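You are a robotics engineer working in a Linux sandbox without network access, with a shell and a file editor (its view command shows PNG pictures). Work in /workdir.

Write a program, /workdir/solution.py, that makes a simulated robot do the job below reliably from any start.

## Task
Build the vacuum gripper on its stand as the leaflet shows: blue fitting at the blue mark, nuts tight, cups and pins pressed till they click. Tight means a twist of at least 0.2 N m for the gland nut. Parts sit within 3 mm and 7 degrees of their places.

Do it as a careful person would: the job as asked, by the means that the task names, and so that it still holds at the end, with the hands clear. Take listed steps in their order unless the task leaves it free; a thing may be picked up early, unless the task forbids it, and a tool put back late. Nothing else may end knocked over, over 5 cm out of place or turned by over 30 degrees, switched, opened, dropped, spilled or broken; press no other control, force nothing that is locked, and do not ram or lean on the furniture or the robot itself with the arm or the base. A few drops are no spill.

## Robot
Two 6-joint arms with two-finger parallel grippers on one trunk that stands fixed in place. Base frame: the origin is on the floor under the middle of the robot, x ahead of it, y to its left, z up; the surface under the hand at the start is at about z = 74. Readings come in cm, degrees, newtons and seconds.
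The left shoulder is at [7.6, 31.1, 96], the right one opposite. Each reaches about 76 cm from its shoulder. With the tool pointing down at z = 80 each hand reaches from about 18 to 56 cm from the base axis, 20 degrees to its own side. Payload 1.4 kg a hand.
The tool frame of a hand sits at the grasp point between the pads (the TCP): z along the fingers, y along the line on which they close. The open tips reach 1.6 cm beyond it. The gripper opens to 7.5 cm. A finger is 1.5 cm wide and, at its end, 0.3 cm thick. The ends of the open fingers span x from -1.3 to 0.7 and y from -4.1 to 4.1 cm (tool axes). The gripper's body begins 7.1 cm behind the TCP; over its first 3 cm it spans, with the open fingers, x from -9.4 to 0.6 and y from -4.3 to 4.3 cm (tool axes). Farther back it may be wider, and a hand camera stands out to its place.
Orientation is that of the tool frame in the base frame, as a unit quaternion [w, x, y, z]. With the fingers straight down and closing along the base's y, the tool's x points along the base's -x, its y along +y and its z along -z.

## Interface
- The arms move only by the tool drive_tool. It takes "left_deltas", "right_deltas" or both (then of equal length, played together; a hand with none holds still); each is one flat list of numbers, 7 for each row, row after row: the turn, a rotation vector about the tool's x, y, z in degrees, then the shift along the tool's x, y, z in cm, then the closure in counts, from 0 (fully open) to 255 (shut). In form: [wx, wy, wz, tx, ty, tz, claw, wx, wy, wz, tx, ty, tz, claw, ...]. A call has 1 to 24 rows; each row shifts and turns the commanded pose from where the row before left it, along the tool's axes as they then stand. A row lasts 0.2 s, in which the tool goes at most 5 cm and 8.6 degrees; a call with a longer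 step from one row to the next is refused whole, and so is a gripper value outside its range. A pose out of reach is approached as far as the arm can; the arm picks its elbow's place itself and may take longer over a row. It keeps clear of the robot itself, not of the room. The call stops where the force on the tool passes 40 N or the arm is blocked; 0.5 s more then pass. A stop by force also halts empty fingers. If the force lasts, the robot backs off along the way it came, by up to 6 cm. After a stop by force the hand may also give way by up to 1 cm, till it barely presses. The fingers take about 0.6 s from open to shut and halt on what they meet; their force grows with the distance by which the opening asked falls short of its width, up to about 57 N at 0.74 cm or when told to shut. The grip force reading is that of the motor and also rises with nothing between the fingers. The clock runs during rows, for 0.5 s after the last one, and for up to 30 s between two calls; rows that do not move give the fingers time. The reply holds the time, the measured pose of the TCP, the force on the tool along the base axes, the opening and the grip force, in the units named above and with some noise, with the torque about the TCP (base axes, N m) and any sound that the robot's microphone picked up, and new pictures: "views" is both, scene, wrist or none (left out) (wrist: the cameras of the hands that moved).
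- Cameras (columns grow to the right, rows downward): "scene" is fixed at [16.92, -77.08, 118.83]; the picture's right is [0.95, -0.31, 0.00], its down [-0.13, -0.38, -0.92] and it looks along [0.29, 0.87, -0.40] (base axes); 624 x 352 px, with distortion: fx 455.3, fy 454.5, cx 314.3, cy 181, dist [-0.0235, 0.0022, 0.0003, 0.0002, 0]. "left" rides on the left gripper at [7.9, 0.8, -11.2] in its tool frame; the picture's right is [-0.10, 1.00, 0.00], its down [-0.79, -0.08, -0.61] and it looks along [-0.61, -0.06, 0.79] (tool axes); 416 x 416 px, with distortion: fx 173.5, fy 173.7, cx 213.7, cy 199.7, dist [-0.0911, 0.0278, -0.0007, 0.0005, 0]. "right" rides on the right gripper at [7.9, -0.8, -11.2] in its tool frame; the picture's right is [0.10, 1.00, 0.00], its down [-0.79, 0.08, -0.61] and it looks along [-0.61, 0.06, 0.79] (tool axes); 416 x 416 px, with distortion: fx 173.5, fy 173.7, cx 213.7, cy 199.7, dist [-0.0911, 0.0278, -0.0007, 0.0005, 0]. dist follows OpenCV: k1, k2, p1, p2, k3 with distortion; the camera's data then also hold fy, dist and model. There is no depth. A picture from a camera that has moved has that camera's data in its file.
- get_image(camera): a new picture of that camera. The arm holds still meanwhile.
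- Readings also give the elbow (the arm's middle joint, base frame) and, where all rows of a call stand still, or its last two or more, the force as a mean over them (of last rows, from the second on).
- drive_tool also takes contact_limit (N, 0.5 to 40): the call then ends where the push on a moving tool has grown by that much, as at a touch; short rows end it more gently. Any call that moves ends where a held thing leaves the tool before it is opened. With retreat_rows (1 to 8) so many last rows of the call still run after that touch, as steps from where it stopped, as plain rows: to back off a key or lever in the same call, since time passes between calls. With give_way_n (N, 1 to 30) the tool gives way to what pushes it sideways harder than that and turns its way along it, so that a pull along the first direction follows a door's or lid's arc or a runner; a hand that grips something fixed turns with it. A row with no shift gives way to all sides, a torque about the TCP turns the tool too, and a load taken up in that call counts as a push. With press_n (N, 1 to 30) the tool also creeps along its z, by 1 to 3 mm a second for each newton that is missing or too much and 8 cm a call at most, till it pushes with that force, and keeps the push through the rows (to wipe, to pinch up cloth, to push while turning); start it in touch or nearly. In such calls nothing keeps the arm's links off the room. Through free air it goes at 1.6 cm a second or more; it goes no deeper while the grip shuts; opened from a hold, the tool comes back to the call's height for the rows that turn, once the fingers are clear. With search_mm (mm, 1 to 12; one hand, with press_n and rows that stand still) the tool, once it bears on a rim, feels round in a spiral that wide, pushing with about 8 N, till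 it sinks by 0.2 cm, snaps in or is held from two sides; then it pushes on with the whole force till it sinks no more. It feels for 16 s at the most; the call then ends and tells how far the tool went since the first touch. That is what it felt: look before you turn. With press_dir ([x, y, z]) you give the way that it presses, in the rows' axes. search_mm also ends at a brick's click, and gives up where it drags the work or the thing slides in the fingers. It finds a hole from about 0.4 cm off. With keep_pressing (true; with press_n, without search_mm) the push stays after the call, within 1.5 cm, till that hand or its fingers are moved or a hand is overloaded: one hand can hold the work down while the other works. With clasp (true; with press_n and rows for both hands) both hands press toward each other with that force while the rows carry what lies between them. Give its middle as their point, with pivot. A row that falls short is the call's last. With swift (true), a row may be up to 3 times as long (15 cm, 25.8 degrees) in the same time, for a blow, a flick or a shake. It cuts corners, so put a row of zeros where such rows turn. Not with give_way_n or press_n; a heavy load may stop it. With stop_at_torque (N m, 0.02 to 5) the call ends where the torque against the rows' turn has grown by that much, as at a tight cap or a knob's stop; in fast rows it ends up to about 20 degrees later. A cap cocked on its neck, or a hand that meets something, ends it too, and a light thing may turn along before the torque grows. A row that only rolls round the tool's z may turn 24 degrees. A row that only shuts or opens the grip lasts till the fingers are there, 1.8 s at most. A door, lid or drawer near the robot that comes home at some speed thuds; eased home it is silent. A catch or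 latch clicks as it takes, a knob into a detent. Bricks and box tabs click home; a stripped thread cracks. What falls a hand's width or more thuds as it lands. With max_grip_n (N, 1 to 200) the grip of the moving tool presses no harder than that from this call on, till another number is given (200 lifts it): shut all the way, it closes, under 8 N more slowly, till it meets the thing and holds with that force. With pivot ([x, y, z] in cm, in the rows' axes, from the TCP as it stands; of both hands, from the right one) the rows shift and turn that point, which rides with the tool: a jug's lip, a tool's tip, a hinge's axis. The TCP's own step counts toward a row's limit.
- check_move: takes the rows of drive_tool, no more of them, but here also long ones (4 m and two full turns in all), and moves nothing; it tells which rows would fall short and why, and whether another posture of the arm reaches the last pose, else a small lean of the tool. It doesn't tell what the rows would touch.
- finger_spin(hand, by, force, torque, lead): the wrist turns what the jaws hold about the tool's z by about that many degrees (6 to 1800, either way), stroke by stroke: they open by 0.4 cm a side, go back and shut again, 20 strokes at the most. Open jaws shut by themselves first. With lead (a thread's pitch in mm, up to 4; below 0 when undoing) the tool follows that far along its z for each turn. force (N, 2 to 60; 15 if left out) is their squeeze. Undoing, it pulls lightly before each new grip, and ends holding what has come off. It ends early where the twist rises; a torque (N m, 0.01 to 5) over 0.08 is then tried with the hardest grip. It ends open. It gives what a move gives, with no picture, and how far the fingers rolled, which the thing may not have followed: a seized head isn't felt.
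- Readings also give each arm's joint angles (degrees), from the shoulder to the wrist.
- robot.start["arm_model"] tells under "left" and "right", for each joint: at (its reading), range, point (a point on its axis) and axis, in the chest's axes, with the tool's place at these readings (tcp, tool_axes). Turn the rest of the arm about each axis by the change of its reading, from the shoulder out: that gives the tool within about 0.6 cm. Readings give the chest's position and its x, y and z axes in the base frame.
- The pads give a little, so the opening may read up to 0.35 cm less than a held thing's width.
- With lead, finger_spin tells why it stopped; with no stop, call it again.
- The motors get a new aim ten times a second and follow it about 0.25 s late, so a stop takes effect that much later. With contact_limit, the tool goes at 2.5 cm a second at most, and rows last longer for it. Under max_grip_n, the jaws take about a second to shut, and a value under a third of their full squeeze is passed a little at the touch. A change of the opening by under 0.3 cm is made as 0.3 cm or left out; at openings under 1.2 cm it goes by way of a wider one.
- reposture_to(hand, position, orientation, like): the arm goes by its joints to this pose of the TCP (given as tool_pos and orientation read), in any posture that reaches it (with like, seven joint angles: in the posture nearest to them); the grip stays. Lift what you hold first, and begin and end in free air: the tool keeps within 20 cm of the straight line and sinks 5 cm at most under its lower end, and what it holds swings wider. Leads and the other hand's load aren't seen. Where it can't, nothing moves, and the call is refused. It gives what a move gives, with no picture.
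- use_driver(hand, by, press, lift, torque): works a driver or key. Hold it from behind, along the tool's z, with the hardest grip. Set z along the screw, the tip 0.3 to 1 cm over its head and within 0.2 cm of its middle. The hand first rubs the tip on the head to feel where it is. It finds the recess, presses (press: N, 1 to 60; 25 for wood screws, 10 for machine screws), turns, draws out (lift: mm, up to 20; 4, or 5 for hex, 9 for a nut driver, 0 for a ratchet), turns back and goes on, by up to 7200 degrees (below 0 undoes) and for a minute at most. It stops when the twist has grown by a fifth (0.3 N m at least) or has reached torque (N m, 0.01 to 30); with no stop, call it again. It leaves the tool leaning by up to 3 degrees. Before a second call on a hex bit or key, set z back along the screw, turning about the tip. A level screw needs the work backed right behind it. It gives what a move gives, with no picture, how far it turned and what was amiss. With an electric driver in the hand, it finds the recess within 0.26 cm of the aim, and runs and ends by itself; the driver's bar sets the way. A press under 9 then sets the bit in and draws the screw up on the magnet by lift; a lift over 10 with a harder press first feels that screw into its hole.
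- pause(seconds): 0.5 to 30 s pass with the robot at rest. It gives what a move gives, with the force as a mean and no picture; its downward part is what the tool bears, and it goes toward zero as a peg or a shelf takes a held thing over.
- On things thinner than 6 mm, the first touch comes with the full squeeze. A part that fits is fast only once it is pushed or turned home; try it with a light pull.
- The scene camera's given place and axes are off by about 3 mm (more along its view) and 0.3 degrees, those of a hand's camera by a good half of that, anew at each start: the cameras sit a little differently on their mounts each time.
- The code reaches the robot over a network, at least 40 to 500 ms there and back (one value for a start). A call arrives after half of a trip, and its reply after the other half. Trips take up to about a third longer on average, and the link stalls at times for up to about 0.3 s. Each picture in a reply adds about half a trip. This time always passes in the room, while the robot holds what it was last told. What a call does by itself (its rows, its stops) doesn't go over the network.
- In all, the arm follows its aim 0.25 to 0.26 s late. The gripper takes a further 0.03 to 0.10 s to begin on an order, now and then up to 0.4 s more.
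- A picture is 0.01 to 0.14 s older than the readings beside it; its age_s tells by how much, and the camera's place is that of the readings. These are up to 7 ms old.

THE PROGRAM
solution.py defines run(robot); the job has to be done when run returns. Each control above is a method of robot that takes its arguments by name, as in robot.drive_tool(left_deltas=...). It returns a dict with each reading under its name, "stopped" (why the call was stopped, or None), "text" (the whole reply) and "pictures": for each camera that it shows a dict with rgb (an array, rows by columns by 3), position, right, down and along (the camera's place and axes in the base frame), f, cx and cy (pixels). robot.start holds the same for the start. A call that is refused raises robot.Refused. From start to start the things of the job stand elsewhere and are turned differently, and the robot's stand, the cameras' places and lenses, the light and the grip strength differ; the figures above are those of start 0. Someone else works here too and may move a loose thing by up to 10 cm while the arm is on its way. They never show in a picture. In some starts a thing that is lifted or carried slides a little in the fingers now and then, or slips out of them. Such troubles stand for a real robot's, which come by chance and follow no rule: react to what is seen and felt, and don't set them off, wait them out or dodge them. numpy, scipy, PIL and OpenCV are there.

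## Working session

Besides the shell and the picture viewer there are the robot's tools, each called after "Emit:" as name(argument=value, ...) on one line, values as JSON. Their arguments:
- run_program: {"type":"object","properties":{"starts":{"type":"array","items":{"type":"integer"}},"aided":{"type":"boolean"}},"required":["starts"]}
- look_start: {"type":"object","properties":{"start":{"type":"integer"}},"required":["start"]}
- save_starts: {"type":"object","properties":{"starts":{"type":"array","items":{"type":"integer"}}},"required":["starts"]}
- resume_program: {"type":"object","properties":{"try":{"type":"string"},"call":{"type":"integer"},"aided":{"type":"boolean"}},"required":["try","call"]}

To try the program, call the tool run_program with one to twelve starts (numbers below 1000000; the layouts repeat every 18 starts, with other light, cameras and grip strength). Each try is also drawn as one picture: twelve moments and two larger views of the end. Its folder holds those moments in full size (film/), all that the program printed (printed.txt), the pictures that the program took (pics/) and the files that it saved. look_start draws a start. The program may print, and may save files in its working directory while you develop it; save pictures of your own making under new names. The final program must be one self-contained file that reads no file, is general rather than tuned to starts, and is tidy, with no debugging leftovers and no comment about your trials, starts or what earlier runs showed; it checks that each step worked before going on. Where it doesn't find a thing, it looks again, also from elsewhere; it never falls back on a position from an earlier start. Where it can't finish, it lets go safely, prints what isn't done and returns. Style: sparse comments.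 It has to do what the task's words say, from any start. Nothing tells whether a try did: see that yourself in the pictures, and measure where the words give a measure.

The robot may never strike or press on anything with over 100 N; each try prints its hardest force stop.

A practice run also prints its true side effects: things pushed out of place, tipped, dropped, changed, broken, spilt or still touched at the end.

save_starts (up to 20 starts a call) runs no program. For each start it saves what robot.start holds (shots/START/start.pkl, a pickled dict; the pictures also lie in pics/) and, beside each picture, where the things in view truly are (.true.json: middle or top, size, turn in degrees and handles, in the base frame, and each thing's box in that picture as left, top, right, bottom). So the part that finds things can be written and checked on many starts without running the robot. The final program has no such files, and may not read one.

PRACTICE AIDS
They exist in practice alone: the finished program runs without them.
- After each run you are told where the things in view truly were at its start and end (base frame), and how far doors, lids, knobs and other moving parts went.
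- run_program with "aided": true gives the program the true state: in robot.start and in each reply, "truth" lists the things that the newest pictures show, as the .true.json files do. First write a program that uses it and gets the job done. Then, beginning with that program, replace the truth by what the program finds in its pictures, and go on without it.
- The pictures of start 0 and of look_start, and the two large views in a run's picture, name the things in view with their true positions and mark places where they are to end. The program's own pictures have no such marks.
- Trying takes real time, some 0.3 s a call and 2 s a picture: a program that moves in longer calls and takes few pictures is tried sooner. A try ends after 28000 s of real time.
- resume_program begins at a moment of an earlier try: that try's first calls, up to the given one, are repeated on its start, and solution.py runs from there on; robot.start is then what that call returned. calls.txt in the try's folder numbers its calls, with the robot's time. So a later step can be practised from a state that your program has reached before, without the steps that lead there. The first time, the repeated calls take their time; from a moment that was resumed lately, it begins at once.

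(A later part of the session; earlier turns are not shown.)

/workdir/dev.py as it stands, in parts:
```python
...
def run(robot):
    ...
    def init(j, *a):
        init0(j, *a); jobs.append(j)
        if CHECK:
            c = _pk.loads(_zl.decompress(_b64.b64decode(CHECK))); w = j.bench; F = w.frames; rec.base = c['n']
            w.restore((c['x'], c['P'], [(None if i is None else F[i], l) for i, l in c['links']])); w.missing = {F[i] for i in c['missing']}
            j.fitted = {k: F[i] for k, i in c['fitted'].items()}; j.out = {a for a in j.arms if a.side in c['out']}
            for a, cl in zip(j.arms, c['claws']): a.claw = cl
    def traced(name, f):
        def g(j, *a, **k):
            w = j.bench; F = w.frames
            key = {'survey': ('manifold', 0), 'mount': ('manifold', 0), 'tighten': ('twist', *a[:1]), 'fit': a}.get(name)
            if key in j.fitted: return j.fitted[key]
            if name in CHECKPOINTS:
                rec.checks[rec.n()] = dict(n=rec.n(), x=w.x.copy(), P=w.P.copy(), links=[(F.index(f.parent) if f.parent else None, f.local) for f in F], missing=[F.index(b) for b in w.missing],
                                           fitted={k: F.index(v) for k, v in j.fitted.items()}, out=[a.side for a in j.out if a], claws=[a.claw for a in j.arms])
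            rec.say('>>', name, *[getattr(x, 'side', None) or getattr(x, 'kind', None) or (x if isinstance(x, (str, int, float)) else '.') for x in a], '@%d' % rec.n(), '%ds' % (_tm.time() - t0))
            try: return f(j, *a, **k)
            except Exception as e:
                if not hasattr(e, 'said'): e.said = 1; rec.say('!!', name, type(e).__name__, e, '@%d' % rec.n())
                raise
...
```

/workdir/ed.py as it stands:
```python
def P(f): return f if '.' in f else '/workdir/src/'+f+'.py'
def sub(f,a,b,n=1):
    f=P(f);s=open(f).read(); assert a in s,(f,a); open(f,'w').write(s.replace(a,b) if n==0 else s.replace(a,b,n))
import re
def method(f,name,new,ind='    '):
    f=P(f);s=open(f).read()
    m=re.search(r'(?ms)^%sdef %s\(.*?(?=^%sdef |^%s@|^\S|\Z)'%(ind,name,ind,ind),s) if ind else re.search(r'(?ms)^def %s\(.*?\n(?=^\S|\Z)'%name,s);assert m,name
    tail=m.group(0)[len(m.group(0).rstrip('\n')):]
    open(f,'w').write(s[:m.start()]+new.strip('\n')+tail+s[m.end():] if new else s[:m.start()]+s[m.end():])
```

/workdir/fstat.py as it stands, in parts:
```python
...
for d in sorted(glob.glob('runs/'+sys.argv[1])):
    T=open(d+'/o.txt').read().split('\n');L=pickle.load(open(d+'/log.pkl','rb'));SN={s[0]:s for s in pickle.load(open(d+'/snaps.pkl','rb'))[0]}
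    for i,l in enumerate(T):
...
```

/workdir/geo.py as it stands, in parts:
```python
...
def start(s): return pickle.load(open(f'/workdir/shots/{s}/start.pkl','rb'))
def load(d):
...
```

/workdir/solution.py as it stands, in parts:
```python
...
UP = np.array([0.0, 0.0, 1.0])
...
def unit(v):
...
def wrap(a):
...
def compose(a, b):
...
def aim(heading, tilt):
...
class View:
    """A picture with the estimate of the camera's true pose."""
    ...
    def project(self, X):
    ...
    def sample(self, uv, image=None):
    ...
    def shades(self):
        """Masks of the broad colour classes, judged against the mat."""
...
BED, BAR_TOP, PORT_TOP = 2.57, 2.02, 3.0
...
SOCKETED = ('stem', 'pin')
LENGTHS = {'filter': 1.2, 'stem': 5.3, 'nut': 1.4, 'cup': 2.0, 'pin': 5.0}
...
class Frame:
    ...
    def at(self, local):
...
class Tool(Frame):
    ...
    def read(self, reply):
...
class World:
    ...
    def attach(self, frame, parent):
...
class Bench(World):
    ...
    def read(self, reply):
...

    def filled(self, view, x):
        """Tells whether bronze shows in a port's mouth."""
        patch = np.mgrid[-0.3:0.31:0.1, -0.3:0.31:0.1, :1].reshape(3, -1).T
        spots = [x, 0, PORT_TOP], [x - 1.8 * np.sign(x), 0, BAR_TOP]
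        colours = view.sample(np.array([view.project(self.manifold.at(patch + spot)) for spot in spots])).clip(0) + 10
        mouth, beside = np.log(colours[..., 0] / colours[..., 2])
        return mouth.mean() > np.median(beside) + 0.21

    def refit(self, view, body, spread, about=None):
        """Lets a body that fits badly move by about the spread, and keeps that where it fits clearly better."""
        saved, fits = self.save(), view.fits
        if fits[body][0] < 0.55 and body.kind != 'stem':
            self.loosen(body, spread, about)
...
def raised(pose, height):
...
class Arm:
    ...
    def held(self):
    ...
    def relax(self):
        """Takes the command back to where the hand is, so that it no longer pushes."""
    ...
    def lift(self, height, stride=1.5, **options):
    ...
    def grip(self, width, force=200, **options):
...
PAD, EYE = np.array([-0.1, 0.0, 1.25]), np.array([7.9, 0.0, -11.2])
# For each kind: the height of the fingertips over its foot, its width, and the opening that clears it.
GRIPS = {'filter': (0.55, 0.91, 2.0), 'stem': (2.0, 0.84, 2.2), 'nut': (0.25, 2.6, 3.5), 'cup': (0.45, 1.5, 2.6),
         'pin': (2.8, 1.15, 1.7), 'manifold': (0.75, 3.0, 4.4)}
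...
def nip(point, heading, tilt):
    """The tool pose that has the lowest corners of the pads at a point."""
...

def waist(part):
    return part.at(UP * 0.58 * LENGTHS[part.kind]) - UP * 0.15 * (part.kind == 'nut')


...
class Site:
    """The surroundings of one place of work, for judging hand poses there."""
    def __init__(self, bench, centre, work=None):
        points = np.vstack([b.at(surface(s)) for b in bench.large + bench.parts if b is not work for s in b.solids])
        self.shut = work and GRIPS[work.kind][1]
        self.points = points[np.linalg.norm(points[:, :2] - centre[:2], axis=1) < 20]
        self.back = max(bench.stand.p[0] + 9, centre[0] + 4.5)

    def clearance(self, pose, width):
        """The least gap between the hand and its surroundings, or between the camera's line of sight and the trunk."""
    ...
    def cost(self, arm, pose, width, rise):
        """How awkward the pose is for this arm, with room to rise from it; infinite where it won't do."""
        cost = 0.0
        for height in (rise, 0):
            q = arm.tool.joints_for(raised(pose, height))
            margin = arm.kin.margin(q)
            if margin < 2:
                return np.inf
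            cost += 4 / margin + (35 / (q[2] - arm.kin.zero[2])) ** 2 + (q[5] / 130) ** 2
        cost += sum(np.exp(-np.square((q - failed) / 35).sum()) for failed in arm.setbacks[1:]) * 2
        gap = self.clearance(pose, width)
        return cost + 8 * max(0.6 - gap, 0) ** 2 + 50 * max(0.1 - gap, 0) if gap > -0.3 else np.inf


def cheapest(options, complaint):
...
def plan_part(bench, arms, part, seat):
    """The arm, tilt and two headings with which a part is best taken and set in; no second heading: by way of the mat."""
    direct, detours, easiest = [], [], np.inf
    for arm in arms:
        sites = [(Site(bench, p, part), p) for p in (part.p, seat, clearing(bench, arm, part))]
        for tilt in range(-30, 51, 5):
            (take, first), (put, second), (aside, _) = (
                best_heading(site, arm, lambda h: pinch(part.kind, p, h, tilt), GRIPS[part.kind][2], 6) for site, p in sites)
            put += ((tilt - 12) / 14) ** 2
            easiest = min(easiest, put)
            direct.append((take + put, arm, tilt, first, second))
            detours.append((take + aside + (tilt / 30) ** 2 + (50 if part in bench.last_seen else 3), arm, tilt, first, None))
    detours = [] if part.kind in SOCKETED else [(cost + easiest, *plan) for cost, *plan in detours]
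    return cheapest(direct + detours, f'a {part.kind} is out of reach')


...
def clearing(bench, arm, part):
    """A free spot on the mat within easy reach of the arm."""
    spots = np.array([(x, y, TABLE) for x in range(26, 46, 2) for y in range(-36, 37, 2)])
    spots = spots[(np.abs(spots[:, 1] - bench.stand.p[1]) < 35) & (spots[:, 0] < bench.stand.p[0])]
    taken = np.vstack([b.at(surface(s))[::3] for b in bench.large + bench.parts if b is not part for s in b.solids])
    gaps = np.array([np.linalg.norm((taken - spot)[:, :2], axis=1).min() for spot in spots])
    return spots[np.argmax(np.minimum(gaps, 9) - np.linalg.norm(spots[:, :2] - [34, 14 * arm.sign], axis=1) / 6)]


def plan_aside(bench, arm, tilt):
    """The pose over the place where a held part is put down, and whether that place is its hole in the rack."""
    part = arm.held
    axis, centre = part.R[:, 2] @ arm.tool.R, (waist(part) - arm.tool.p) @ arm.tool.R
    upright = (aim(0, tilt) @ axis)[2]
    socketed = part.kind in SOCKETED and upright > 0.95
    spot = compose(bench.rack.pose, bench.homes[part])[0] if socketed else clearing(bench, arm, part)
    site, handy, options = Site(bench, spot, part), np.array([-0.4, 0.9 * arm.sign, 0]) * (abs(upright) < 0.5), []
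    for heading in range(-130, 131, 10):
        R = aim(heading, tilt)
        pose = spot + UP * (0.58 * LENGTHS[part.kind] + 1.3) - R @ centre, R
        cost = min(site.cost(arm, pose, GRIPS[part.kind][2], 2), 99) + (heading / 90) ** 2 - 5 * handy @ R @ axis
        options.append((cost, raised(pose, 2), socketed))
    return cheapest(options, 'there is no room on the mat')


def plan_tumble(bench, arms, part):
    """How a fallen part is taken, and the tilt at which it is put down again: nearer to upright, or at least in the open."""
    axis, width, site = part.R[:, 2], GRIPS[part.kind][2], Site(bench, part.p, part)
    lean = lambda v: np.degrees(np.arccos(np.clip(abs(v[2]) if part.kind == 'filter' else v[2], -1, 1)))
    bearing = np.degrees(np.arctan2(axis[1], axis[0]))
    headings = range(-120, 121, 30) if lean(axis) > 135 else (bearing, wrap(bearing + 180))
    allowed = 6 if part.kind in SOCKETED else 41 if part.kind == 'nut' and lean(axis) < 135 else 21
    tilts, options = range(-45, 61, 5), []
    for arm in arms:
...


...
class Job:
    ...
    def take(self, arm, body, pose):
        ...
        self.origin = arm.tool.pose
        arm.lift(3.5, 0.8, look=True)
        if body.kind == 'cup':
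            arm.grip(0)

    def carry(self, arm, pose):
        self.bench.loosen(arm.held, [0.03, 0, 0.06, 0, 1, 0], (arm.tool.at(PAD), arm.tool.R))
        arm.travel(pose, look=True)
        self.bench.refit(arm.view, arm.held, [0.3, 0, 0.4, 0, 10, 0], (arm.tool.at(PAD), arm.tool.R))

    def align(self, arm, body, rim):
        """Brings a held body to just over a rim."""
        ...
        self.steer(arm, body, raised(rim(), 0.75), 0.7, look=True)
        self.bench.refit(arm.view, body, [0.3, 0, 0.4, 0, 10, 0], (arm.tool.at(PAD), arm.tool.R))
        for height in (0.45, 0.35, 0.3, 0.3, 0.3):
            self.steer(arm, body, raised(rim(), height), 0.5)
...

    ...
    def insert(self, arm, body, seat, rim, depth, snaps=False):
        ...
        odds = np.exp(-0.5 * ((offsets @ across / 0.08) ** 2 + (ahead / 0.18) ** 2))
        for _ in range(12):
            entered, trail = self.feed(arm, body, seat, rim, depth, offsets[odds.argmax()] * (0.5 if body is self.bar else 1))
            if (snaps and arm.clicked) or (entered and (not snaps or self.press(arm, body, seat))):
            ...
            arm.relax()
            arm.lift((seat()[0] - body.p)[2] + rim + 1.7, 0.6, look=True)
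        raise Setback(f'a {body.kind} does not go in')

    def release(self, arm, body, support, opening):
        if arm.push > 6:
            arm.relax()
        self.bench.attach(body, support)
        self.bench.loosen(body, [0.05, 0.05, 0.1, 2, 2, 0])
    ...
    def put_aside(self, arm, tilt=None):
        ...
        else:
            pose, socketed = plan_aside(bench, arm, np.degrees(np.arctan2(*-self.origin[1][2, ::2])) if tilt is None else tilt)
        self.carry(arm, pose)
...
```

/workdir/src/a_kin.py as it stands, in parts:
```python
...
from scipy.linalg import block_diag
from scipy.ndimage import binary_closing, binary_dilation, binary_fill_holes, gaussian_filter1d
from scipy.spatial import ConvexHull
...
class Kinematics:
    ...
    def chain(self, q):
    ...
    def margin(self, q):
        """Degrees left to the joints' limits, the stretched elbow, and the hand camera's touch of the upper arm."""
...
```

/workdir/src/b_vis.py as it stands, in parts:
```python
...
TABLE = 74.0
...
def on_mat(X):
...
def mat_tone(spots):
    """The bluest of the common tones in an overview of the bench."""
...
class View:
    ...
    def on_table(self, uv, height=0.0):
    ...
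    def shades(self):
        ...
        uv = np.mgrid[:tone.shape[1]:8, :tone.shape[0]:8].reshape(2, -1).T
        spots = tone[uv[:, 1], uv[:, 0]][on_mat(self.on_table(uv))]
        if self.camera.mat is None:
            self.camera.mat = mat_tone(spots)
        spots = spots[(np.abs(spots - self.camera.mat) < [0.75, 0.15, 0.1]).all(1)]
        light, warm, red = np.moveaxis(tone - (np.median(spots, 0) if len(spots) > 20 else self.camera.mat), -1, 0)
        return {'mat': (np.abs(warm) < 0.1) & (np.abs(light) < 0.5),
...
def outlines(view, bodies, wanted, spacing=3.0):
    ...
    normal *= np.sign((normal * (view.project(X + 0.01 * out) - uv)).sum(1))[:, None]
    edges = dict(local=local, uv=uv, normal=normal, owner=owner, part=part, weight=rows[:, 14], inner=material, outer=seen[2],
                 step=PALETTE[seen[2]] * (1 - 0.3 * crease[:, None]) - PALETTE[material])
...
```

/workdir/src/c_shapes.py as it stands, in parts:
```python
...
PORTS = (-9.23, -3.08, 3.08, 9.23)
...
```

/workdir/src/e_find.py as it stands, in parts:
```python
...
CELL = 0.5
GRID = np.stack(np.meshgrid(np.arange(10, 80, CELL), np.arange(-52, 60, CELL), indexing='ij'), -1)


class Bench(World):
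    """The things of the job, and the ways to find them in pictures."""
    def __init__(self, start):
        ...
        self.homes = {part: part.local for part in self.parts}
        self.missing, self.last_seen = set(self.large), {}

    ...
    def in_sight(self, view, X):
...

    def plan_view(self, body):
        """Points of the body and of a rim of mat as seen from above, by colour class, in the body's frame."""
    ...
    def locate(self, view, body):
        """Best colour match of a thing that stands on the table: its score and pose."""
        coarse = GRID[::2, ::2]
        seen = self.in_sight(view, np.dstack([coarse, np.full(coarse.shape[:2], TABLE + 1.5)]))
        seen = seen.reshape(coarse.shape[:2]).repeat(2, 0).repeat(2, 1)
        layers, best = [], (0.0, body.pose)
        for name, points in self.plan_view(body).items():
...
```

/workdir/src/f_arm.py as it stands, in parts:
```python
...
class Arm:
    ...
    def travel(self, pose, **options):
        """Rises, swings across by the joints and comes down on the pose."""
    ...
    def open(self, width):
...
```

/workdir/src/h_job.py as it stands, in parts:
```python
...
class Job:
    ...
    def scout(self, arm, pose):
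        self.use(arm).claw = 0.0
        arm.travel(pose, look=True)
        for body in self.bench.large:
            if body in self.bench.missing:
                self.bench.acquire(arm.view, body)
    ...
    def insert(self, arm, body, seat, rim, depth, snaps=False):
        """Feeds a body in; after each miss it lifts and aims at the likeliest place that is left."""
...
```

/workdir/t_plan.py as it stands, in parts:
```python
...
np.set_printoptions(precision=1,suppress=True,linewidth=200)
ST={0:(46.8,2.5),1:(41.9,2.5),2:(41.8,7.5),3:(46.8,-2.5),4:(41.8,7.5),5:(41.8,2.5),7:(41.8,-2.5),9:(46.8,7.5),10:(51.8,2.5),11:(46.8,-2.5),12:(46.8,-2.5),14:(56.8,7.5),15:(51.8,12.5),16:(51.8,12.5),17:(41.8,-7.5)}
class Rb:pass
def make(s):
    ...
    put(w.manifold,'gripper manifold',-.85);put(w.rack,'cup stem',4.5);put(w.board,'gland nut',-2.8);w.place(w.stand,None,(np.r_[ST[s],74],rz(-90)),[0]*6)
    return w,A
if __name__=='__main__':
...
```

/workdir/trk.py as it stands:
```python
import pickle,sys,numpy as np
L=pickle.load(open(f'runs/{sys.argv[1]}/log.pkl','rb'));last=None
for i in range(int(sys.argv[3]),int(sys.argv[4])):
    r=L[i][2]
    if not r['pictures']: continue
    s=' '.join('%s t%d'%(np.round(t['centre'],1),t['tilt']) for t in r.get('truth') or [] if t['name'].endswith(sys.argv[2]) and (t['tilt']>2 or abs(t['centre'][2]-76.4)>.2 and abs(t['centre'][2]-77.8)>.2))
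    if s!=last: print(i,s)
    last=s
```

View /workdir/v/a.png

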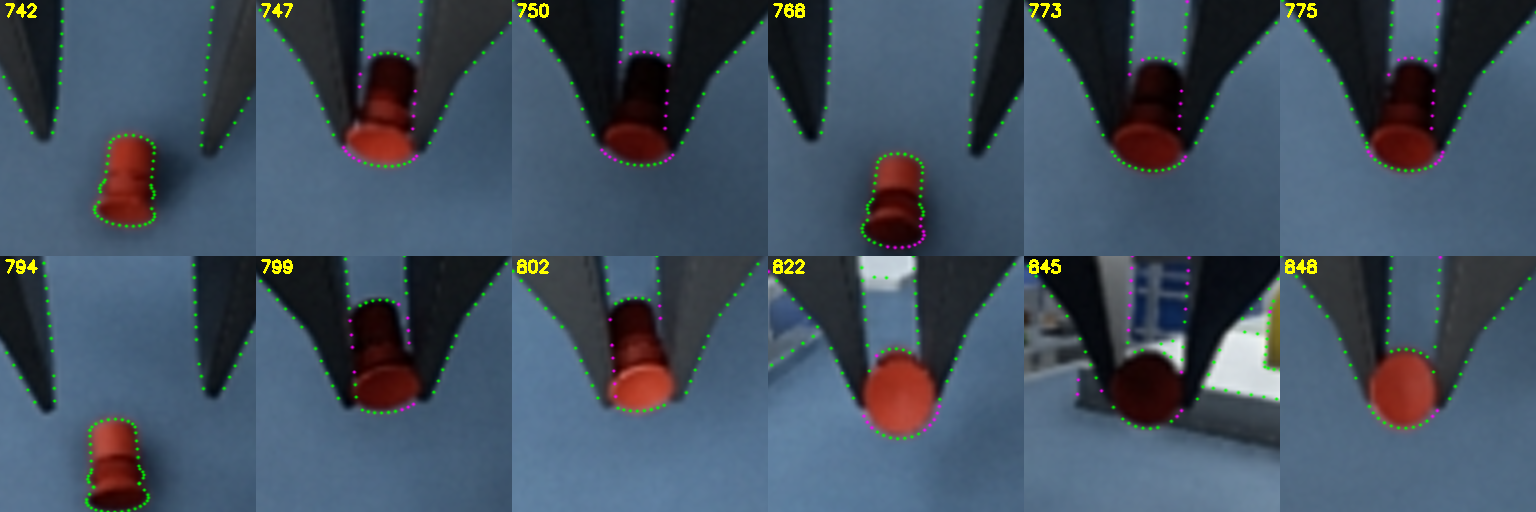

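```bash
cd /workdir && grep -o "{'the[^}]*}" runs/02[2356]*/o.txt | sed 's/up to.*//' | sort | uniq -c; OMP_NUM_THREADS=1 python - <<'E'
import sys,pickle;sys.path.insert(0,'src')
from g_plan import *
import geo
np.set_printoptions(precision=1,suppress=True,linewidth=200)
L=pickle.load(open('runs/026_start94/log.pkl','rb'))
w=Bench(geo.start(0))
for n in (824,827,828,829,858):
    r=L[n][2];side='left' if 'left_deltas' in L[n][1] else 'right';k=w.tools[side].kin;q=np.array(r[side+'_joint angles'])[k.JOINTS]
    p,R,P,A=k.chain(q);print(n,q,p,R[:,2],P[2:].ravel(),round(k.margin(q),1))
print(k.range.T,k.links,k.offset)
print(L[829][2]['text'][-700:][:300]);print(L[829][2]['right_tool_pos'])
E
ls runs/026_start94/film
```

```text
      4 runs/023_start63/o.txt:{'the left forearm leant on something, 
      3 runs/026_start94/o.txt:{'the left forearm leant on something, 
824 [ 45.5  54.7  84.3  74.5  99.1 -10. ] [27.6 12.8 79.3] [-0.3  0.5 -0.8] [ 22.5  13.2 111.3  36.9  -1.5  96.7  36.4  -0.9  88.4  33.1   3.2  87.6] 13.5
827 [45.4 56.6 83.3 74.3 99.  -9.9] [27.7 12.8 78.5] [-0.3  0.5 -0.8] [ 22.9  12.9 110.5  37.2  -1.6  95.7  36.5  -1.   87.3  33.3   3.1  86.6] 13.7
828 [45.4 56.8 83.3 74.2 99.  -9.9] [27.7 12.8 78.4] [-0.3  0.5 -0.8] [ 22.9  12.8 110.5  37.2  -1.6  95.5  36.5  -1.   87.2  33.3   3.1  86.5] 13.8
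829 [ 45.3  56.5  83.3  74.8  99.2 -10. ] [27.7 12.9 78.7] [-0.3  0.5 -0.8] [ 22.9  12.9 110.6  37.2  -1.6  95.7  36.6  -0.9  87.4  33.3   3.2  86.8] 13.2
858 [ 16.6  49.  102.3  55.2  69.3  40.3] [ 28.6 -14.3  76.6] [-0.5  0.2 -0.8] [ 27.  -23.7 113.3  43.3 -18.9  94.7  43.5 -18.8  86.3  38.4 -19.   85.1] 32.8
[[-148.  -88.    2.  -88.    2. -118.]
 [ 173.  118.  175.   88.  178.  118.]] [np.float64(26.396670244559253), np.float64(25.222600976108712), np.float64(7.401814122028957)] [ 4.4 -0.  16.6]
t_wrist_torque: [-0.07, 0.03, 0.03]
left_gripper_width: 1.02
left_grasp_force: 45.4
left_joint angles: [45.3, 56.5, 0.0, 83.3, 74.8, 99.2, -10.0]
left_elbow: [22.89, 12.9, 110.6]
right_tool_pos: [25.48, -41.23, 98.01]
right_orientation: [0.046, 0.068, 0.997, -0.011]
right_ft_force: [0.5, -0.9, -0.3]
[25.48, -41.23, 98.01]
00_0s.png
01_60s.png
02_123s.png
03_180s.png
04_294s.png
05_463s.png
06_710s.png
07_930s.png
08_1157s.png
09_1352s.png
10_1669s.png
11_2028s.png
```

```bash
cd /workdir && cat > wr.py <<'E'
import sys,pickle,glob;sys.path.insert(0,'src')
from g_plan import *
import geo
np.set_printoptions(precision=1,suppress=True,linewidth=200)
w=Bench(geo.start(0));rows=[]
for d in sorted(glob.glob('runs/'+sys.argv[1])):
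    L=pickle.load(open(d+'/log.pkl','rb'));SN=pickle.load(open(d+'/snaps.pkl','rb'))[0];S=SN[-1][3][w.frames.index(w.stand)][0]
    line=S+np.array([[0,y,9.8] for y in PORTS]);m=[]
    for n,(_,kw,r) in enumerate(L):
        if not any(k.endswith('deltas') for k in kw): continue
        side='left' if 'left_deltas' in kw else 'right';k=w.tools[side].kin;q=np.array(r[side+'_joint angles'])[k.JOINTS];p,R,P,A=k.chain(q)
        g=np.linalg.norm(P[4:,None]-line,axis=2).min(1);leaf=(S[0]+9+.42*(P[3:,2]-74)-P[3:,0]).min();tr=np.maximum(P[3:,0]-17.8,P[3:,2]-86).min()
        m.append([*g,leaf,tr,P[4,2]])
        if any('leant' in k for k in r): print(d,n,np.array(m[-1]),q,P[3:].ravel(),S)
    rows.append(np.min(m,0))
print(np.sort(rows,0)[:8].T)
E
OMP_NUM_THREADS=1 python wr.py '02[356]*'
```

```text
runs/023_start63 828 [ 5.4  8.  18.8 19.5 86.9] [ 41.7  59.5  78.4  66.4 103.3  -9.9] [40.1 -0.3 95.2 40.5 -0.7 86.9 37.3  3.2 85.4] [44.9  8.3 74. ]
runs/023_start63 829 [ 5.3  7.9 18.7 19.5 86.7] [ 41.6  59.7  78.4  66.1 103.3  -9.9] [40.1 -0.3 95.1 40.5 -0.7 86.7 37.3  3.3 85.2] [44.9  8.3 74. ]
runs/023_start63 830 [ 5.2  7.9 18.7 19.5 86.6] [ 41.6  59.8  78.5  66.1 103.4  -9.9] [40.1 -0.3 95.  40.5 -0.6 86.6 37.3  3.3 85.1] [44.9  8.3 74. ]
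runs/023_start63 831 [ 7.2  8.9 19.9 19.5 89.5] [ 41.6  56.1  78.3  70.1 103.6 -10.1] [40.1 -0.3 97.9 40.5 -0.6 89.5 37.3  3.3 88. ] [44.9  8.3 74. ]
runs/026_start94 827 [ 6.8  9.6 20.4 15.5 87.3] [45.4 56.6 83.3 74.3 99.  -9.9] [37.2 -1.6 95.7 36.5 -1.  87.3 33.3  3.1 86.6] [42.3  7.4 74. ]
runs/026_start94 828 [ 6.8  9.5 20.3 15.5 87.2] [45.4 56.8 83.3 74.2 99.  -9.9] [37.2 -1.6 95.5 36.5 -1.  87.2 33.3  3.1 86.5] [42.3  7.4 74. ]
runs/026_start94 829 [ 6.9  9.6 20.4 15.5 87.4] [ 45.3  56.5  83.3  74.8  99.2 -10. ] [37.2 -1.6 95.7 36.6 -0.9 87.4 33.3  3.2 86.8] [42.3  7.4 74. ]
[[ 4.8  6.8  6.9  7.1  7.6  7.7  7.8  8.1]
 [ 6.3  6.4  6.6  6.6  6.6  6.6  6.7  6.7]
 [ 3.7  3.8  3.8  5.9  6.   6.2  6.2  6.2]
 [ 2.1  3.7  4.4  4.8  5.4  5.4  5.4  5.5]
 [84.  84.3 84.9 85.5 85.7 86.3 86.3 86.5]]
```

```bash
cd /workdir; for f in $(grep -l _xrun runs/*/solution.py); do grep -l 'forces=' $f >/dev/null && head -c 900 $(dirname $f)/printed.txt | grep cup | cut -c1-110; done | sort -k2,2n | head -40
cat > bronze.py <<'E'
import sys,re,glob,pickle,numpy as np
sys.path.insert(0,'src')
from g_plan import *
import geo
o=[]
for d in sorted(glob.glob('runs/'+sys.argv[1])):
    w=Bench(geo.start(0));F=w.frames
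    T=open(d+'/o.txt').read();L=pickle.load(open(d+'/log.pkl','rb'));SS=pickle.load(open(d+'/snaps.pkl','rb'))[0];SN={s[0]:s for s in SS}
    def view(s):
        _,k,side,poses,widths=s
        for f,(p,R) in zip(F,poses): f.p,f.R=p,R
        p=L[k][2]['pictures'][side];p['rgb']=cv2.imdecode(p['png'],1);return View(p,w.cameras[side])
    for s in SS[:4]: view(s).shades
    fits=re.findall(r'>> fit (\w+) (\S+) @(\d+)',T)
    for a,b in zip(fits,fits[1:]):
        if a[0]=='filter' and a[:2]!=b[:2] and int(b[2]) in SN:
            v=view(SN[int(b[2])]);c=w.manifold.at([float(a[1]),0,PORT_TOP+.1]);ray=unit(c-v.p);e1=unit(np.cross(ray,UP));e2=np.cross(ray,e1)
            g=np.mgrid[-1.2:1.21:.05,-1.2:1.21:.05].reshape(2,-1).T;uv=v.project(c+g@np.array([e1,e2]))
            o.append(((v.sample(uv[None],(v.shades['yellow']|v.shades['red']).astype(np.float32))>.5).sum()*.0025,d[5:],b[2]))
o.sort();print(len(o),[(round(float(x[0]),2),*x[1:]) for x in o[::20]+o[-6:]])
E
OMP_NUM_THREADS=1 python bronze.py '02[56]*'
```

```text
    T=arm.reply['truth']; b=[t for t in T if t['name']=='cup board'][0]
    T=arm.reply['truth']; b=[t for t in T if t['name']=='cup board'][0]
    T=arm.reply['truth']; b=[t for t in T if t['name']=='cup board'][0]
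    T=arm.reply['truth']; b=[t for t in T if t['name']=='cup board'][0]
    T=arm.reply['truth']; b=[t for t in T if t['name']=='cup board'][0]
    T=arm.reply['truth']; b=[t for t in T if t['name']=='cup board'][0]
    t0=truth();f=forces[i%4] if kind=='cup' else 200
    t0=truth();f=forces[i%4] if kind=='cup' else 200
    t0=truth();f=forces[i%4] if kind=='cup' else 200
    t0=truth();f=forces[i%4] if kind=='cup' else 200
    t0=truth();f=forces[i%4] if kind=='cup' else 200
    t0=truth();f=forces[i%4] if kind=='cup' else 200
96 [(0.0, '025_start84', '93'), (0.1, '026_start85', '96'), (0.15, '025_start82', '62'), (0.2, '025_start87', '102'), (0.26, '025_start76', '54'), (0.32, '025_start78', '121'), (0.32, '026_start97', '120'), (0.32, '026_start98', '50'), (0.34, '025_start74', '44'), (0.56, '026_start83', '121'), (0.72, '026_start89', '124')]
```

```bash
cd /workdir && tail -n +21 x_cup.py | cut -c1-220; for f in $(grep -l 'forces=\[2' runs/*/solution.py); do grep '^cup' $(dirname $f)/printed.txt | cut -c1-90; done | sort -k2,2n | head -30
```

```text
        arm.grip(0,f);arm.send([],hold=2,look=True);w0=arm.tool.width;t1=truth();self.hold(arm,part)
        arm.lift(1.2,.6,look=True);t2=truth();w1=arm.tool.width
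        arm.lift(2.3,.8,look=True);t3=truth();w2=arm.tool.width
        if kind=='cup':
            arm.grip(0)
        arm.travel(pinch(kind,dump,-20,tilt));bench.attach(part,None);arm.open(3.5);bench.missing.add(part)
Job.run=_xrun
```

```bash
cd /workdir && for f in $(grep -l 'forces=\[2' runs/*/solution.py); do d=$(dirname $f); echo -n "${d:5} "; grep -v look $d/o.txt | grep -A3 'max_gri=\(2\|5\|10\) ' | grep -o 'max_gri=[0-9]*\|w[0-9.]*/[0-9]*' | tr '\n' ' ' | sed 's/max_gri=/| /g'; echo; done
```

```text
019_start40 
019_start47 
019_start51 | 10 w1.30/9 w1.30/9 w1.30/8 w1.30/9 
019_start52 | 2 w1.40/4 w1.40/4 w1.40/4 w1.40/4 
```

```bash
cd /workdir && python - <<'E'
from ed import *
# C: held cup
sub('b_vis',"""    edges = dict(local=local, uv=uv, normal=normal, owner=owner, part=part,""",
"""    squashed = np.array([body.kind == 'cup' and body.parent is view.camera.parent for body in bodies])[owner]
    good &= ~squashed | (np.abs(normal[:, 0]) < 0.7)
    edges = dict(local=local, uv=uv, normal=normal, owner=owner, part=part,""")
# A: mat map
sub('a_kin',"binary_fill_holes, gaussian_filter1d","binary_fill_holes, binary_opening, gaussian_filter1d")
sub('e_find',"""indexing='ij'), -1)
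""","""indexing='ij'), -1)
SPOTS = np.pad(GRID[::2, ::2], ((0, 0), (0, 0), (0, 1)), constant_values=TABLE)
""")
sub('e_find',"self.missing, self.last_seen = set(self.large), {}","self.missing, self.last_seen, self.mat = set(self.large), {}, np.zeros(SPOTS.shape[:2])")
sub('e_find',"""        coarse = GRID[::2, ::2]
        seen = self.in_sight(view, np.dstack([coarse, np.full(coarse.shape[:2], TABLE + 1.5)]))
        seen = seen.reshape(coarse.shape[:2]).repeat(2, 0).repeat(2, 1)
""","""        seen = self.in_sight(view, SPOTS + UP * 1.5).reshape(self.mat.shape).repeat(2, 0).repeat(2, 1)
""")
sub('e_find',"""    def plan_view(self, body):""",'''    def chart(self, view):
        """Counts for each spot of the table's plane whether the picture shows mat there."""
        shown = view.sample(view.project(SPOTS)[None], view.shades['mat'].astype(np.float32))[0] > 0.5
        self.mat += (self.in_sight(view, SPOTS) * np.where(shown, 1, -1)).reshape(self.mat.shape)

    def inset(self, points):
        """How far inside the mat's rim the points lie."""
        labels = cv2.connectedComponents(np.uint8(binary_opening(self.mat > 0, np.ones((3, 3)))))[1]
        near = labels[np.linalg.norm(SPOTS - self.stand.p, axis=2) < 18]
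        sides = ConvexHull(SPOTS[np.isin(labels, near[near > 0])][:, :2]).equations
        return -(points[:, :2] @ sides[:, :2].T + sides[:, 2]).max(1)

    def plan_view(self, body):''')
sub('h_job',"""        arm.travel(pose, look=True)
        for body in self.bench.large:""","""        arm.travel(pose, look=True)
        self.bench.chart(arm.view)
        for body in self.bench.large:""")
E
cat > t_mat.py <<'E'
import sys,re,glob,pickle,numpy as np
sys.path.insert(0,'src')
from g_plan import *
import geo
ims=[];M={}
for d in sorted(glob.glob('runs/'+sys.argv[1])):
    w=Bench(geo.start(0));F=w.frames
    L=pickle.load(open(d+'/log.pkl','rb'));SS=pickle.load(open(d+'/snaps.pkl','rb'))[0]
    for s in SS[:6]:
        _,k,side,poses,widths=s
        for f,(p,R) in zip(F,poses): f.p,f.R=p,R
        p=L[k][2]['pictures'][side];p['rgb']=cv2.imdecode(p['png'],1);w.chart(View(p,w.cameras[side]))
    ins=w.inset(SPOTS.reshape(-1,3)).reshape(w.mat.shape);P=SPOTS[ins>=0]-w.stand.p
    print(d[14:],np.r_[P.min(0)[:2],P.max(0)[:2]].round().astype(int),end=' ');M[int(d[14:])%18]=w.mat
    im=np.uint8(np.dstack([(w.mat>0)*255,(ins>0)*120,(w.mat==0)*150]))[::-1,::-1];ims.append(np.pad(im,((1,1),(1,1),(0,0)),constant_values=255))
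while len(ims)%6: ims.append(ims[0]*0)
pickle.dump(M,open('mats.pkl','wb'))
cv2.imwrite('v/a.png',np.vstack([np.hstack(ims[i:i+6]) for i in range(0,len(ims),6)]).repeat(2,0).repeat(2,1))
E
OMP_NUM_THREADS=1 python t_mat.py '02[356]*'
```

```text
55 [-25 -40  37  39] 56 [-26 -40  36  39] 57 [-26 -40  33  38] 58 [-27 -40  36  38] 60 [-25 -40  28  38] 61 [-26 -39  37  39] 62 [-25 -40  28  38] 63 [-26 -40  34  39] 65 [-25 -39  33  39] 67 [-26 -39  38  39] 69 [-26 -40  26  38] 71 [-26 -39  36  40] 72 [-26 -40  32  38] 74 [-25 -39  36  39] 75 [-26 -39  32  39] 76 [-27 -40  36  38] 77 [-26 -40  37  39] 78 [-25 -40  28  38] 79 [-26 -40  37  39] 80 [-25 -40  28  39] 82 [-26 -39  27  39] 84 [-26 -39  32  40] 86 [-26 -40  22  38] 87 [-26 -40  26  38] 104 [-25 -39  22  39] 73 [-25 -40  37  38] 81 [-25 -40  34  39] 83 [-25 -40  33  39] 85 [-26 -39  38  39] 88 [ 1 12 16 20] 89 [-25 -39  37  39] 92 [-26 -39  36  39] 94 [-26 -40  37  38] 96 [-25 -40  28  39] 97 [-26 -40  37  39] 98 [-25 -40  28  38] 
```

View /workdir/v/a.png

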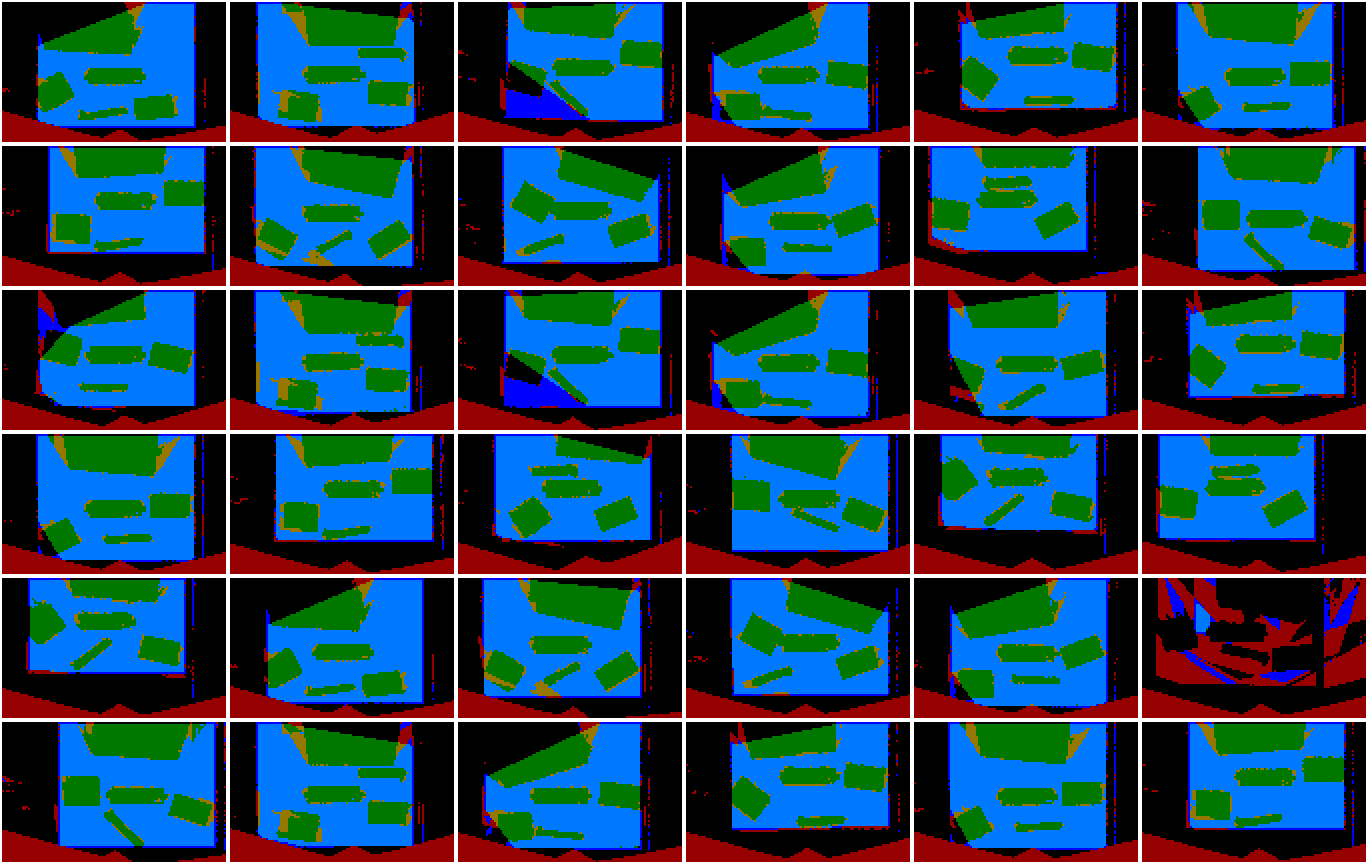

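```bash
cd /workdir && sed -n 21,27p src/b_vis.py; python - <<'E'
from ed import *
sub('b_vis',"""        spots = tone[uv[:, 1], uv[:, 0]][on_mat(self.on_table(uv))]
        if self.camera.mat is None:
            self.camera.mat = mat_tone(spots)
        spots = spots[(np.abs(spots - self.camera.mat) < [0.75, 0.15, 0.1]).all(1)]
""","""        spots, places = tone[uv[:, 1], uv[:, 0]], self.on_table(uv)
        if self.camera.mat is None:
            self.camera.mat = mat_tone(spots[(np.abs(places[:, :2] - [42, 3]) < [16, 27]).all(1)])
        spots = spots[on_mat(places) & (np.abs(spots - self.camera.mat) < [0.75, 0.15, 0.1]).all(1)]
""")
sub('e_find',"axis=2) < 18]","axis=2) < 28]")
E
sed -i "s/    print(d\[14:\],np.r_\[P.min(0)\[:2\],P.max(0)\[:2\]\].round().astype(int),end=' ')/    print(d[14:],*np.r_[P.min(0)[:2],P.max(0)[1]].round().astype(int),'%.2f'%(w.cameras['left'].mat-w.cameras['right'].mat)[1],end='; ')/" t_mat.py; OMP_NUM_THREADS=1 python t_mat.py '02[356]*'
```

```text
def mat_tone(spots):
    """The bluest of the common tones in an overview of the bench."""
    spots = np.vstack([MAT_TONE, spots[(np.abs(spots - MAT_TONE) < [0.9, 0.55, 0.35]).all(1)]])
    alike = (np.abs(spots[:, None] - spots) < [0.3, 0.05, 0.04]).all(2)
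    common = alike.sum(1) > 0.6 * alike.sum(1).max()
    return np.median(spots[alike[np.where(common, spots[:, 1], np.inf).argmin()]], 0)

55 -25 -40 39 -0.02; 56 -26 -40 39 0.01; 57 -26 -40 38 0.00; 58 -27 -40 38 0.01; 60 -25 -40 38 -0.05; 61 -26 -39 39 0.11; 62 -25 -40 38 -0.03; 63 -26 -40 39 -0.08; 65 -25 -39 39 0.04; 67 -26 -39 39 -0.08; 69 -26 -40 38 -0.09; 71 -26 -39 40 -0.10; 72 -26 -40 38 -0.04; 74 -26 -39 39 0.11; 75 -26 -39 39 0.05; 76 -27 -40 38 0.02; 77 -26 -40 39 0.01; 78 -25 -40 38 0.01; 79 -26 -40 39 -0.01; 80 -25 -40 39 0.05; 82 -26 -39 39 -0.03; 84 -26 -39 40 0.03; 86 -26 -40 38 0.04; 87 -26 -40 38 -0.10; 104 -25 -39 39 -0.01; 73 -25 -40 38 0.06; 81 -25 -40 39 0.06; 83 -25 -40 39 -0.20; 85 -26 -39 39 -0.06; 88 -25 -40 38 -0.04; 89 -25 -39 39 0.01; 92 -26 -39 39 0.02; 94 -26 -40 38 -0.07; 96 -25 -40 39 -0.12; 97 -26 -40 39 -0.01; 98 -25 -40 38 -0.06; 
```

```bash
cd /workdir && python - <<'E'
from ed import *
sub('e_find',"sides = ConvexHull(SPOTS[np.isin(labels, near[near > 0])][:, :2]).equations",
 "sides = ConvexHull(np.vstack([SPOTS[np.isin(labels, near[near > 0])], self.stand.at(self.stand.solids[0].points)])[:, :2]).equations")
method('e_find','filled','''    def filled(self, view, x):
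        """Tells whether bronze shows in a port's mouth, and none of it stands out."""
        patch = np.mgrid[-0.3:0.31:0.1, -0.3:0.31:0.1, :1].reshape(3, -1).T
        spots = [x, 0, PORT_TOP], [x - 1.8 * np.sign(x), 0, BAR_TOP]
        colours = view.sample(np.array([view.project(self.manifold.at(patch + spot)) for spot in spots])).clip(0) + 10
        mouth, beside = np.log(colours[..., 0] / colours[..., 2])
        sight = self.manifold.at(spots[0]) - view.p
        across = unit(np.cross(sight, UP))
        window = np.mgrid[-0.8:0.81:0.05, -0.8:0.81:0.05].reshape(2, -1).T @ [across, np.cross(unit(sight), across)]
        bronze = view.sample(view.project(view.p + sight + window)[None], np.float32(view.shades['yellow'] | view.shades['red']))
        return mouth.mean() > np.median(beside) + 0.21 and bronze.sum() * 0.05 ** 2 < 0.52 + max(-unit(sight)[2] - 0.85, 0) * 2
''')
sub('g_plan',"'filter': (0.55, 0.91, 2.0)","'filter': (0.6, 0.91, 2.0)")
sub('g_plan',"centre[:2], axis=1) < 20]","centre[:2], axis=1) < 23]")
sub('g_plan',"""        gap = self.clearance(pose, width)
""","""        wrist = arm.kin.chain(q)[2][4] - self.points
        gap = np.maximum(np.hypot(*wrist.T[:2]) - 6.5, wrist[:, 2] - 4.6).min(initial=self.clearance(pose, width))
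""")
sub('g_plan',"(50 if part in bench.last_seen else 3)","(3 if part.kind == 'filter' and part not in bench.last_seen else 50)")
sub('g_plan',"""    spots = np.array([(x, y, TABLE) for x in range(26, 46, 2) for y in range(-36, 37, 2)])
    spots = spots[(np.abs(spots[:, 1] - bench.stand.p[1]) < 35) & (spots[:, 0] < bench.stand.p[0])]
""","""    spots = np.array([(x, y, TABLE) for x in np.arange(26, bench.stand.p[0], 2) for y in range(-36, 37, 2)])
""")
sub('g_plan',"""    return spots[np.argmax(np.minimum(gaps, 9) - np.linalg.norm(spots[:, :2] - [34, 14 * arm.sign], axis=1) / 6)]
""","""    room = np.minimum(gaps, 9) + 3 * np.minimum(bench.inset(spots), 8)
    return spots[np.argmax(room - np.linalg.norm(spots[:, :2] - [36, 14 * arm.sign], axis=1) / 6)]
""")
method('g_plan','plan_aside','''def plan_aside(bench, arms, arm, tilt):
    """The pose over the place where a held part is put down, and whether that place is its hole in the rack."""
    part = arm.held
    axis, centre = part.R[:, 2] @ arm.tool.R, (waist(part) - arm.tool.p) @ arm.tool.R
    upright = (aim(0, tilt) @ axis)[2]
    socketed = part.kind in SOCKETED and upright > 0.95
    spot = compose(bench.rack.pose, bench.homes[part])[0] if socketed else clearing(bench, arm, part)
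    site, width, options = Site(bench, spot, part), GRIPS[part.kind][2], []
    for heading in range(-130, 131, 10):
        R = aim(heading, tilt)
        pose = spot + UP * (0.58 * LENGTHS[part.kind] + 0.8) - R @ centre, R
        cost = min(site.cost(arm, pose, width, 2.5), 99) + (heading / 90) ** 2
        if abs(upright) < 0.5:
            grasps = [nip(spot + UP * 0.6, bearing(R @ axis) + flip, lean) for flip, lean in ((180, 45), (0, -30))]
            cost += min(20, *(site.cost(other, grasp, width, 4) for other, grasp in product(arms, grasps)))
        options.append((cost, raised(pose, 2.5), socketed))
    return cheapest(options, 'there is no room on the mat')
''',ind='')
sub('g_plan',"""    bearing = np.degrees(np.arctan2(axis[1], axis[0]))
""","")
sub('g_plan',"(bearing, wrap(bearing + 180))","(bearing(axis), bearing(-axis))")
sub('g_plan',"def waist(part):","def bearing(v):\n    return np.degrees(np.arctan2(v[1], v[0]))\n\n\ndef waist(part):")
sub('h_job',"plan_aside(bench, arm, np","plan_aside(bench, self.arms, arm, np")
sub('h_job',"""        if arm.push > 6:
            arm.relax()
        self.bench.attach(body, support)""","""        if arm.push > 6 and (body.kind, support) != ('filter', self.bar):
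            arm.relax()
        self.bench.attach(body, support)""")
sub('h_job',"""        arm.lift(3.5, 0.8, look=True)
        if body.kind == 'cup':
            arm.grip(0)
""","""        arm.lift(3.5, 0.8, look=True)
        self.check_hold(arm)
        if body.kind == 'cup':
            arm.grip(0)

    def check_hold(self, arm):
        \"\"\"Allows for a slide in the fingers; tells whether the held thing is seen where it is taken to be.\"\"\"
        self.bench.refit(arm.view, arm.held, [0.3, 0, 0.4, 0, 10, 0], (arm.tool.at(PAD), arm.tool.R))
        return arm.held.kind == 'stem' or arm.view.fits[arm.held][0] > 0.3
""")
sub('h_job',"""        arm.travel(pose, look=True)
        self.bench.refit(arm.view, arm.held, [0.3, 0, 0.4, 0, 10, 0], (arm.tool.at(PAD), arm.tool.R))""","""        arm.travel(pose, look=True)
        self.check_hold(arm)""")
sub('h_job',"        self.bench.refit(arm.view, body, [0.3, 0, 0.4, 0, 10, 0], (arm.tool.at(PAD), arm.tool.R))\n","        self.check_hold(arm)\n")
sub('h_job',"        for _ in range(12):\n            entered","        for misses in range(12):\n            entered")
sub('h_job',"""rim + 1.7, 0.6, look=True)
""","""rim + 1.7, 0.6, look=True)
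            if not self.check_hold(arm) and misses > 1:
                break
""")
s=open('dev.py').read()
s=s.replace("j.fitted = {k: F[i]","w.mat = c.get('mat', w.mat); j.fitted = {k: F[i]").replace("dict(n=rec.n(), x=","dict(n=rec.n(), mat=w.mat.copy(), x=")
open('dev.py','w').write(s)
s=open('t_plan.py').read()
s=s.replace("    return w,A","    w.mat=__import__('pickle').load(open('mats.pkl','rb'))[s]\n    return w,A").replace("7:(41.8,-2.5)","6:(51.8,-2.5),8:(51.8,-2.5),13:(41.8,2.5),7:(41.8,2.5)")
open('t_plan.py','w').write(s)
E
grep -n 'wrap(' src/*.py | cut -c1-80
cat > replay.py <<'E'
"""replay.py RUN CALL N : feed logged replies to the current code from a checkpoint"""
import sys,pickle,os,cv2,subprocess
run,call,N=sys.argv[1],int(sys.argv[2]),int(sys.argv[3])
keep=open('solution.py').read();subprocess.run(['python','build.py',run,str(call)],stdout=subprocess.DEVNULL);src=open('solution.py').read();open('solution.py','w').write(keep)
L=pickle.load(open(f'runs/{run}/log.pkl','rb'))
def full(i):
    r=dict(L[i][2]);r['pictures']={k:dict(p,rgb=cv2.imdecode(p['png'],1)) for k,p in r['pictures'].items()};return r
class R:
    Refused=ValueError;start=dict(full(call),arm_model=L[0][2]['arm_model']);i=call
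    def nxt(s,pic):
        assert s.i<call+N
        if pic:
            s.i+=1
            while not L[s.i][2]['pictures']: s.i+=1
        elif not L[s.i+1][2]['pictures']: s.i+=1
        return full(s.i)
    def drive_tool(s,**k): return s.nxt('views' in k)
    def get_image(s,**k): return s.nxt(True)
os.makedirs('/tmp/rp',exist_ok=True);os.chdir('/tmp/rp');g={};exec(src,g);g['run'](R())
E
OMP_NUM_THREADS=1 python replay.py 026_start94 567 11 >/dev/null; grep -v '^>>\|File\|^  *[a-km-z^]\|^END' /tmp/rp/o.txt | tail -13 | cut -c1-130
```

```text
src/a_kin.py:34:def wrap(a):
    look [-.05 .03 -.04] b89/104 cup[36.12 2.19 1.47][.3 -.9]0/15
574 r 2r cup[36.12 2.31 1.81][.2 -2.4] F[2 0 -4] T-0.01 w1.14/52   ~[-.1 -.5 .0]y-98 t3
575 r 17r cup[9.09 -.27 9.96][1.1 -3.0] F[0 0 2] T0.09 w1.14/52   ~[-.2 -.6 -.1]y-76 t3
    look [-.12 .05 -.03] s95/94 b94/27 m85/41 cup[9.01 -.31 9.89][2.0 -5.2]50/14
576 r 3r cup[9.20 .06 8.50][1.6 -4.9] F[-3 -2 2] T-0.08 w1.30/52   ~[-.2 -.5 .0]y-76 t4
577 r 3r cup[9.21 .27 8.20][1.6 -5.0] F[-0 0 2] T-0.12 w1.41/51   ~[-.2 -.5 .0]y-77 t4
    look [.07 .01 .05] s93/100 b96/27 m81/43 cup[9.18 .43 8.20][1.8 -5.9]46/16
578 r 3r cup[9.09 .53 7.85][1.9 -6.1] F[0 0 3] T-0.08 w1.41/51   ~[-.1 -.6 .1]y-77 t4
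!! feed AssertionError  @578
Traceback (most recent call last):
AssertionError
```

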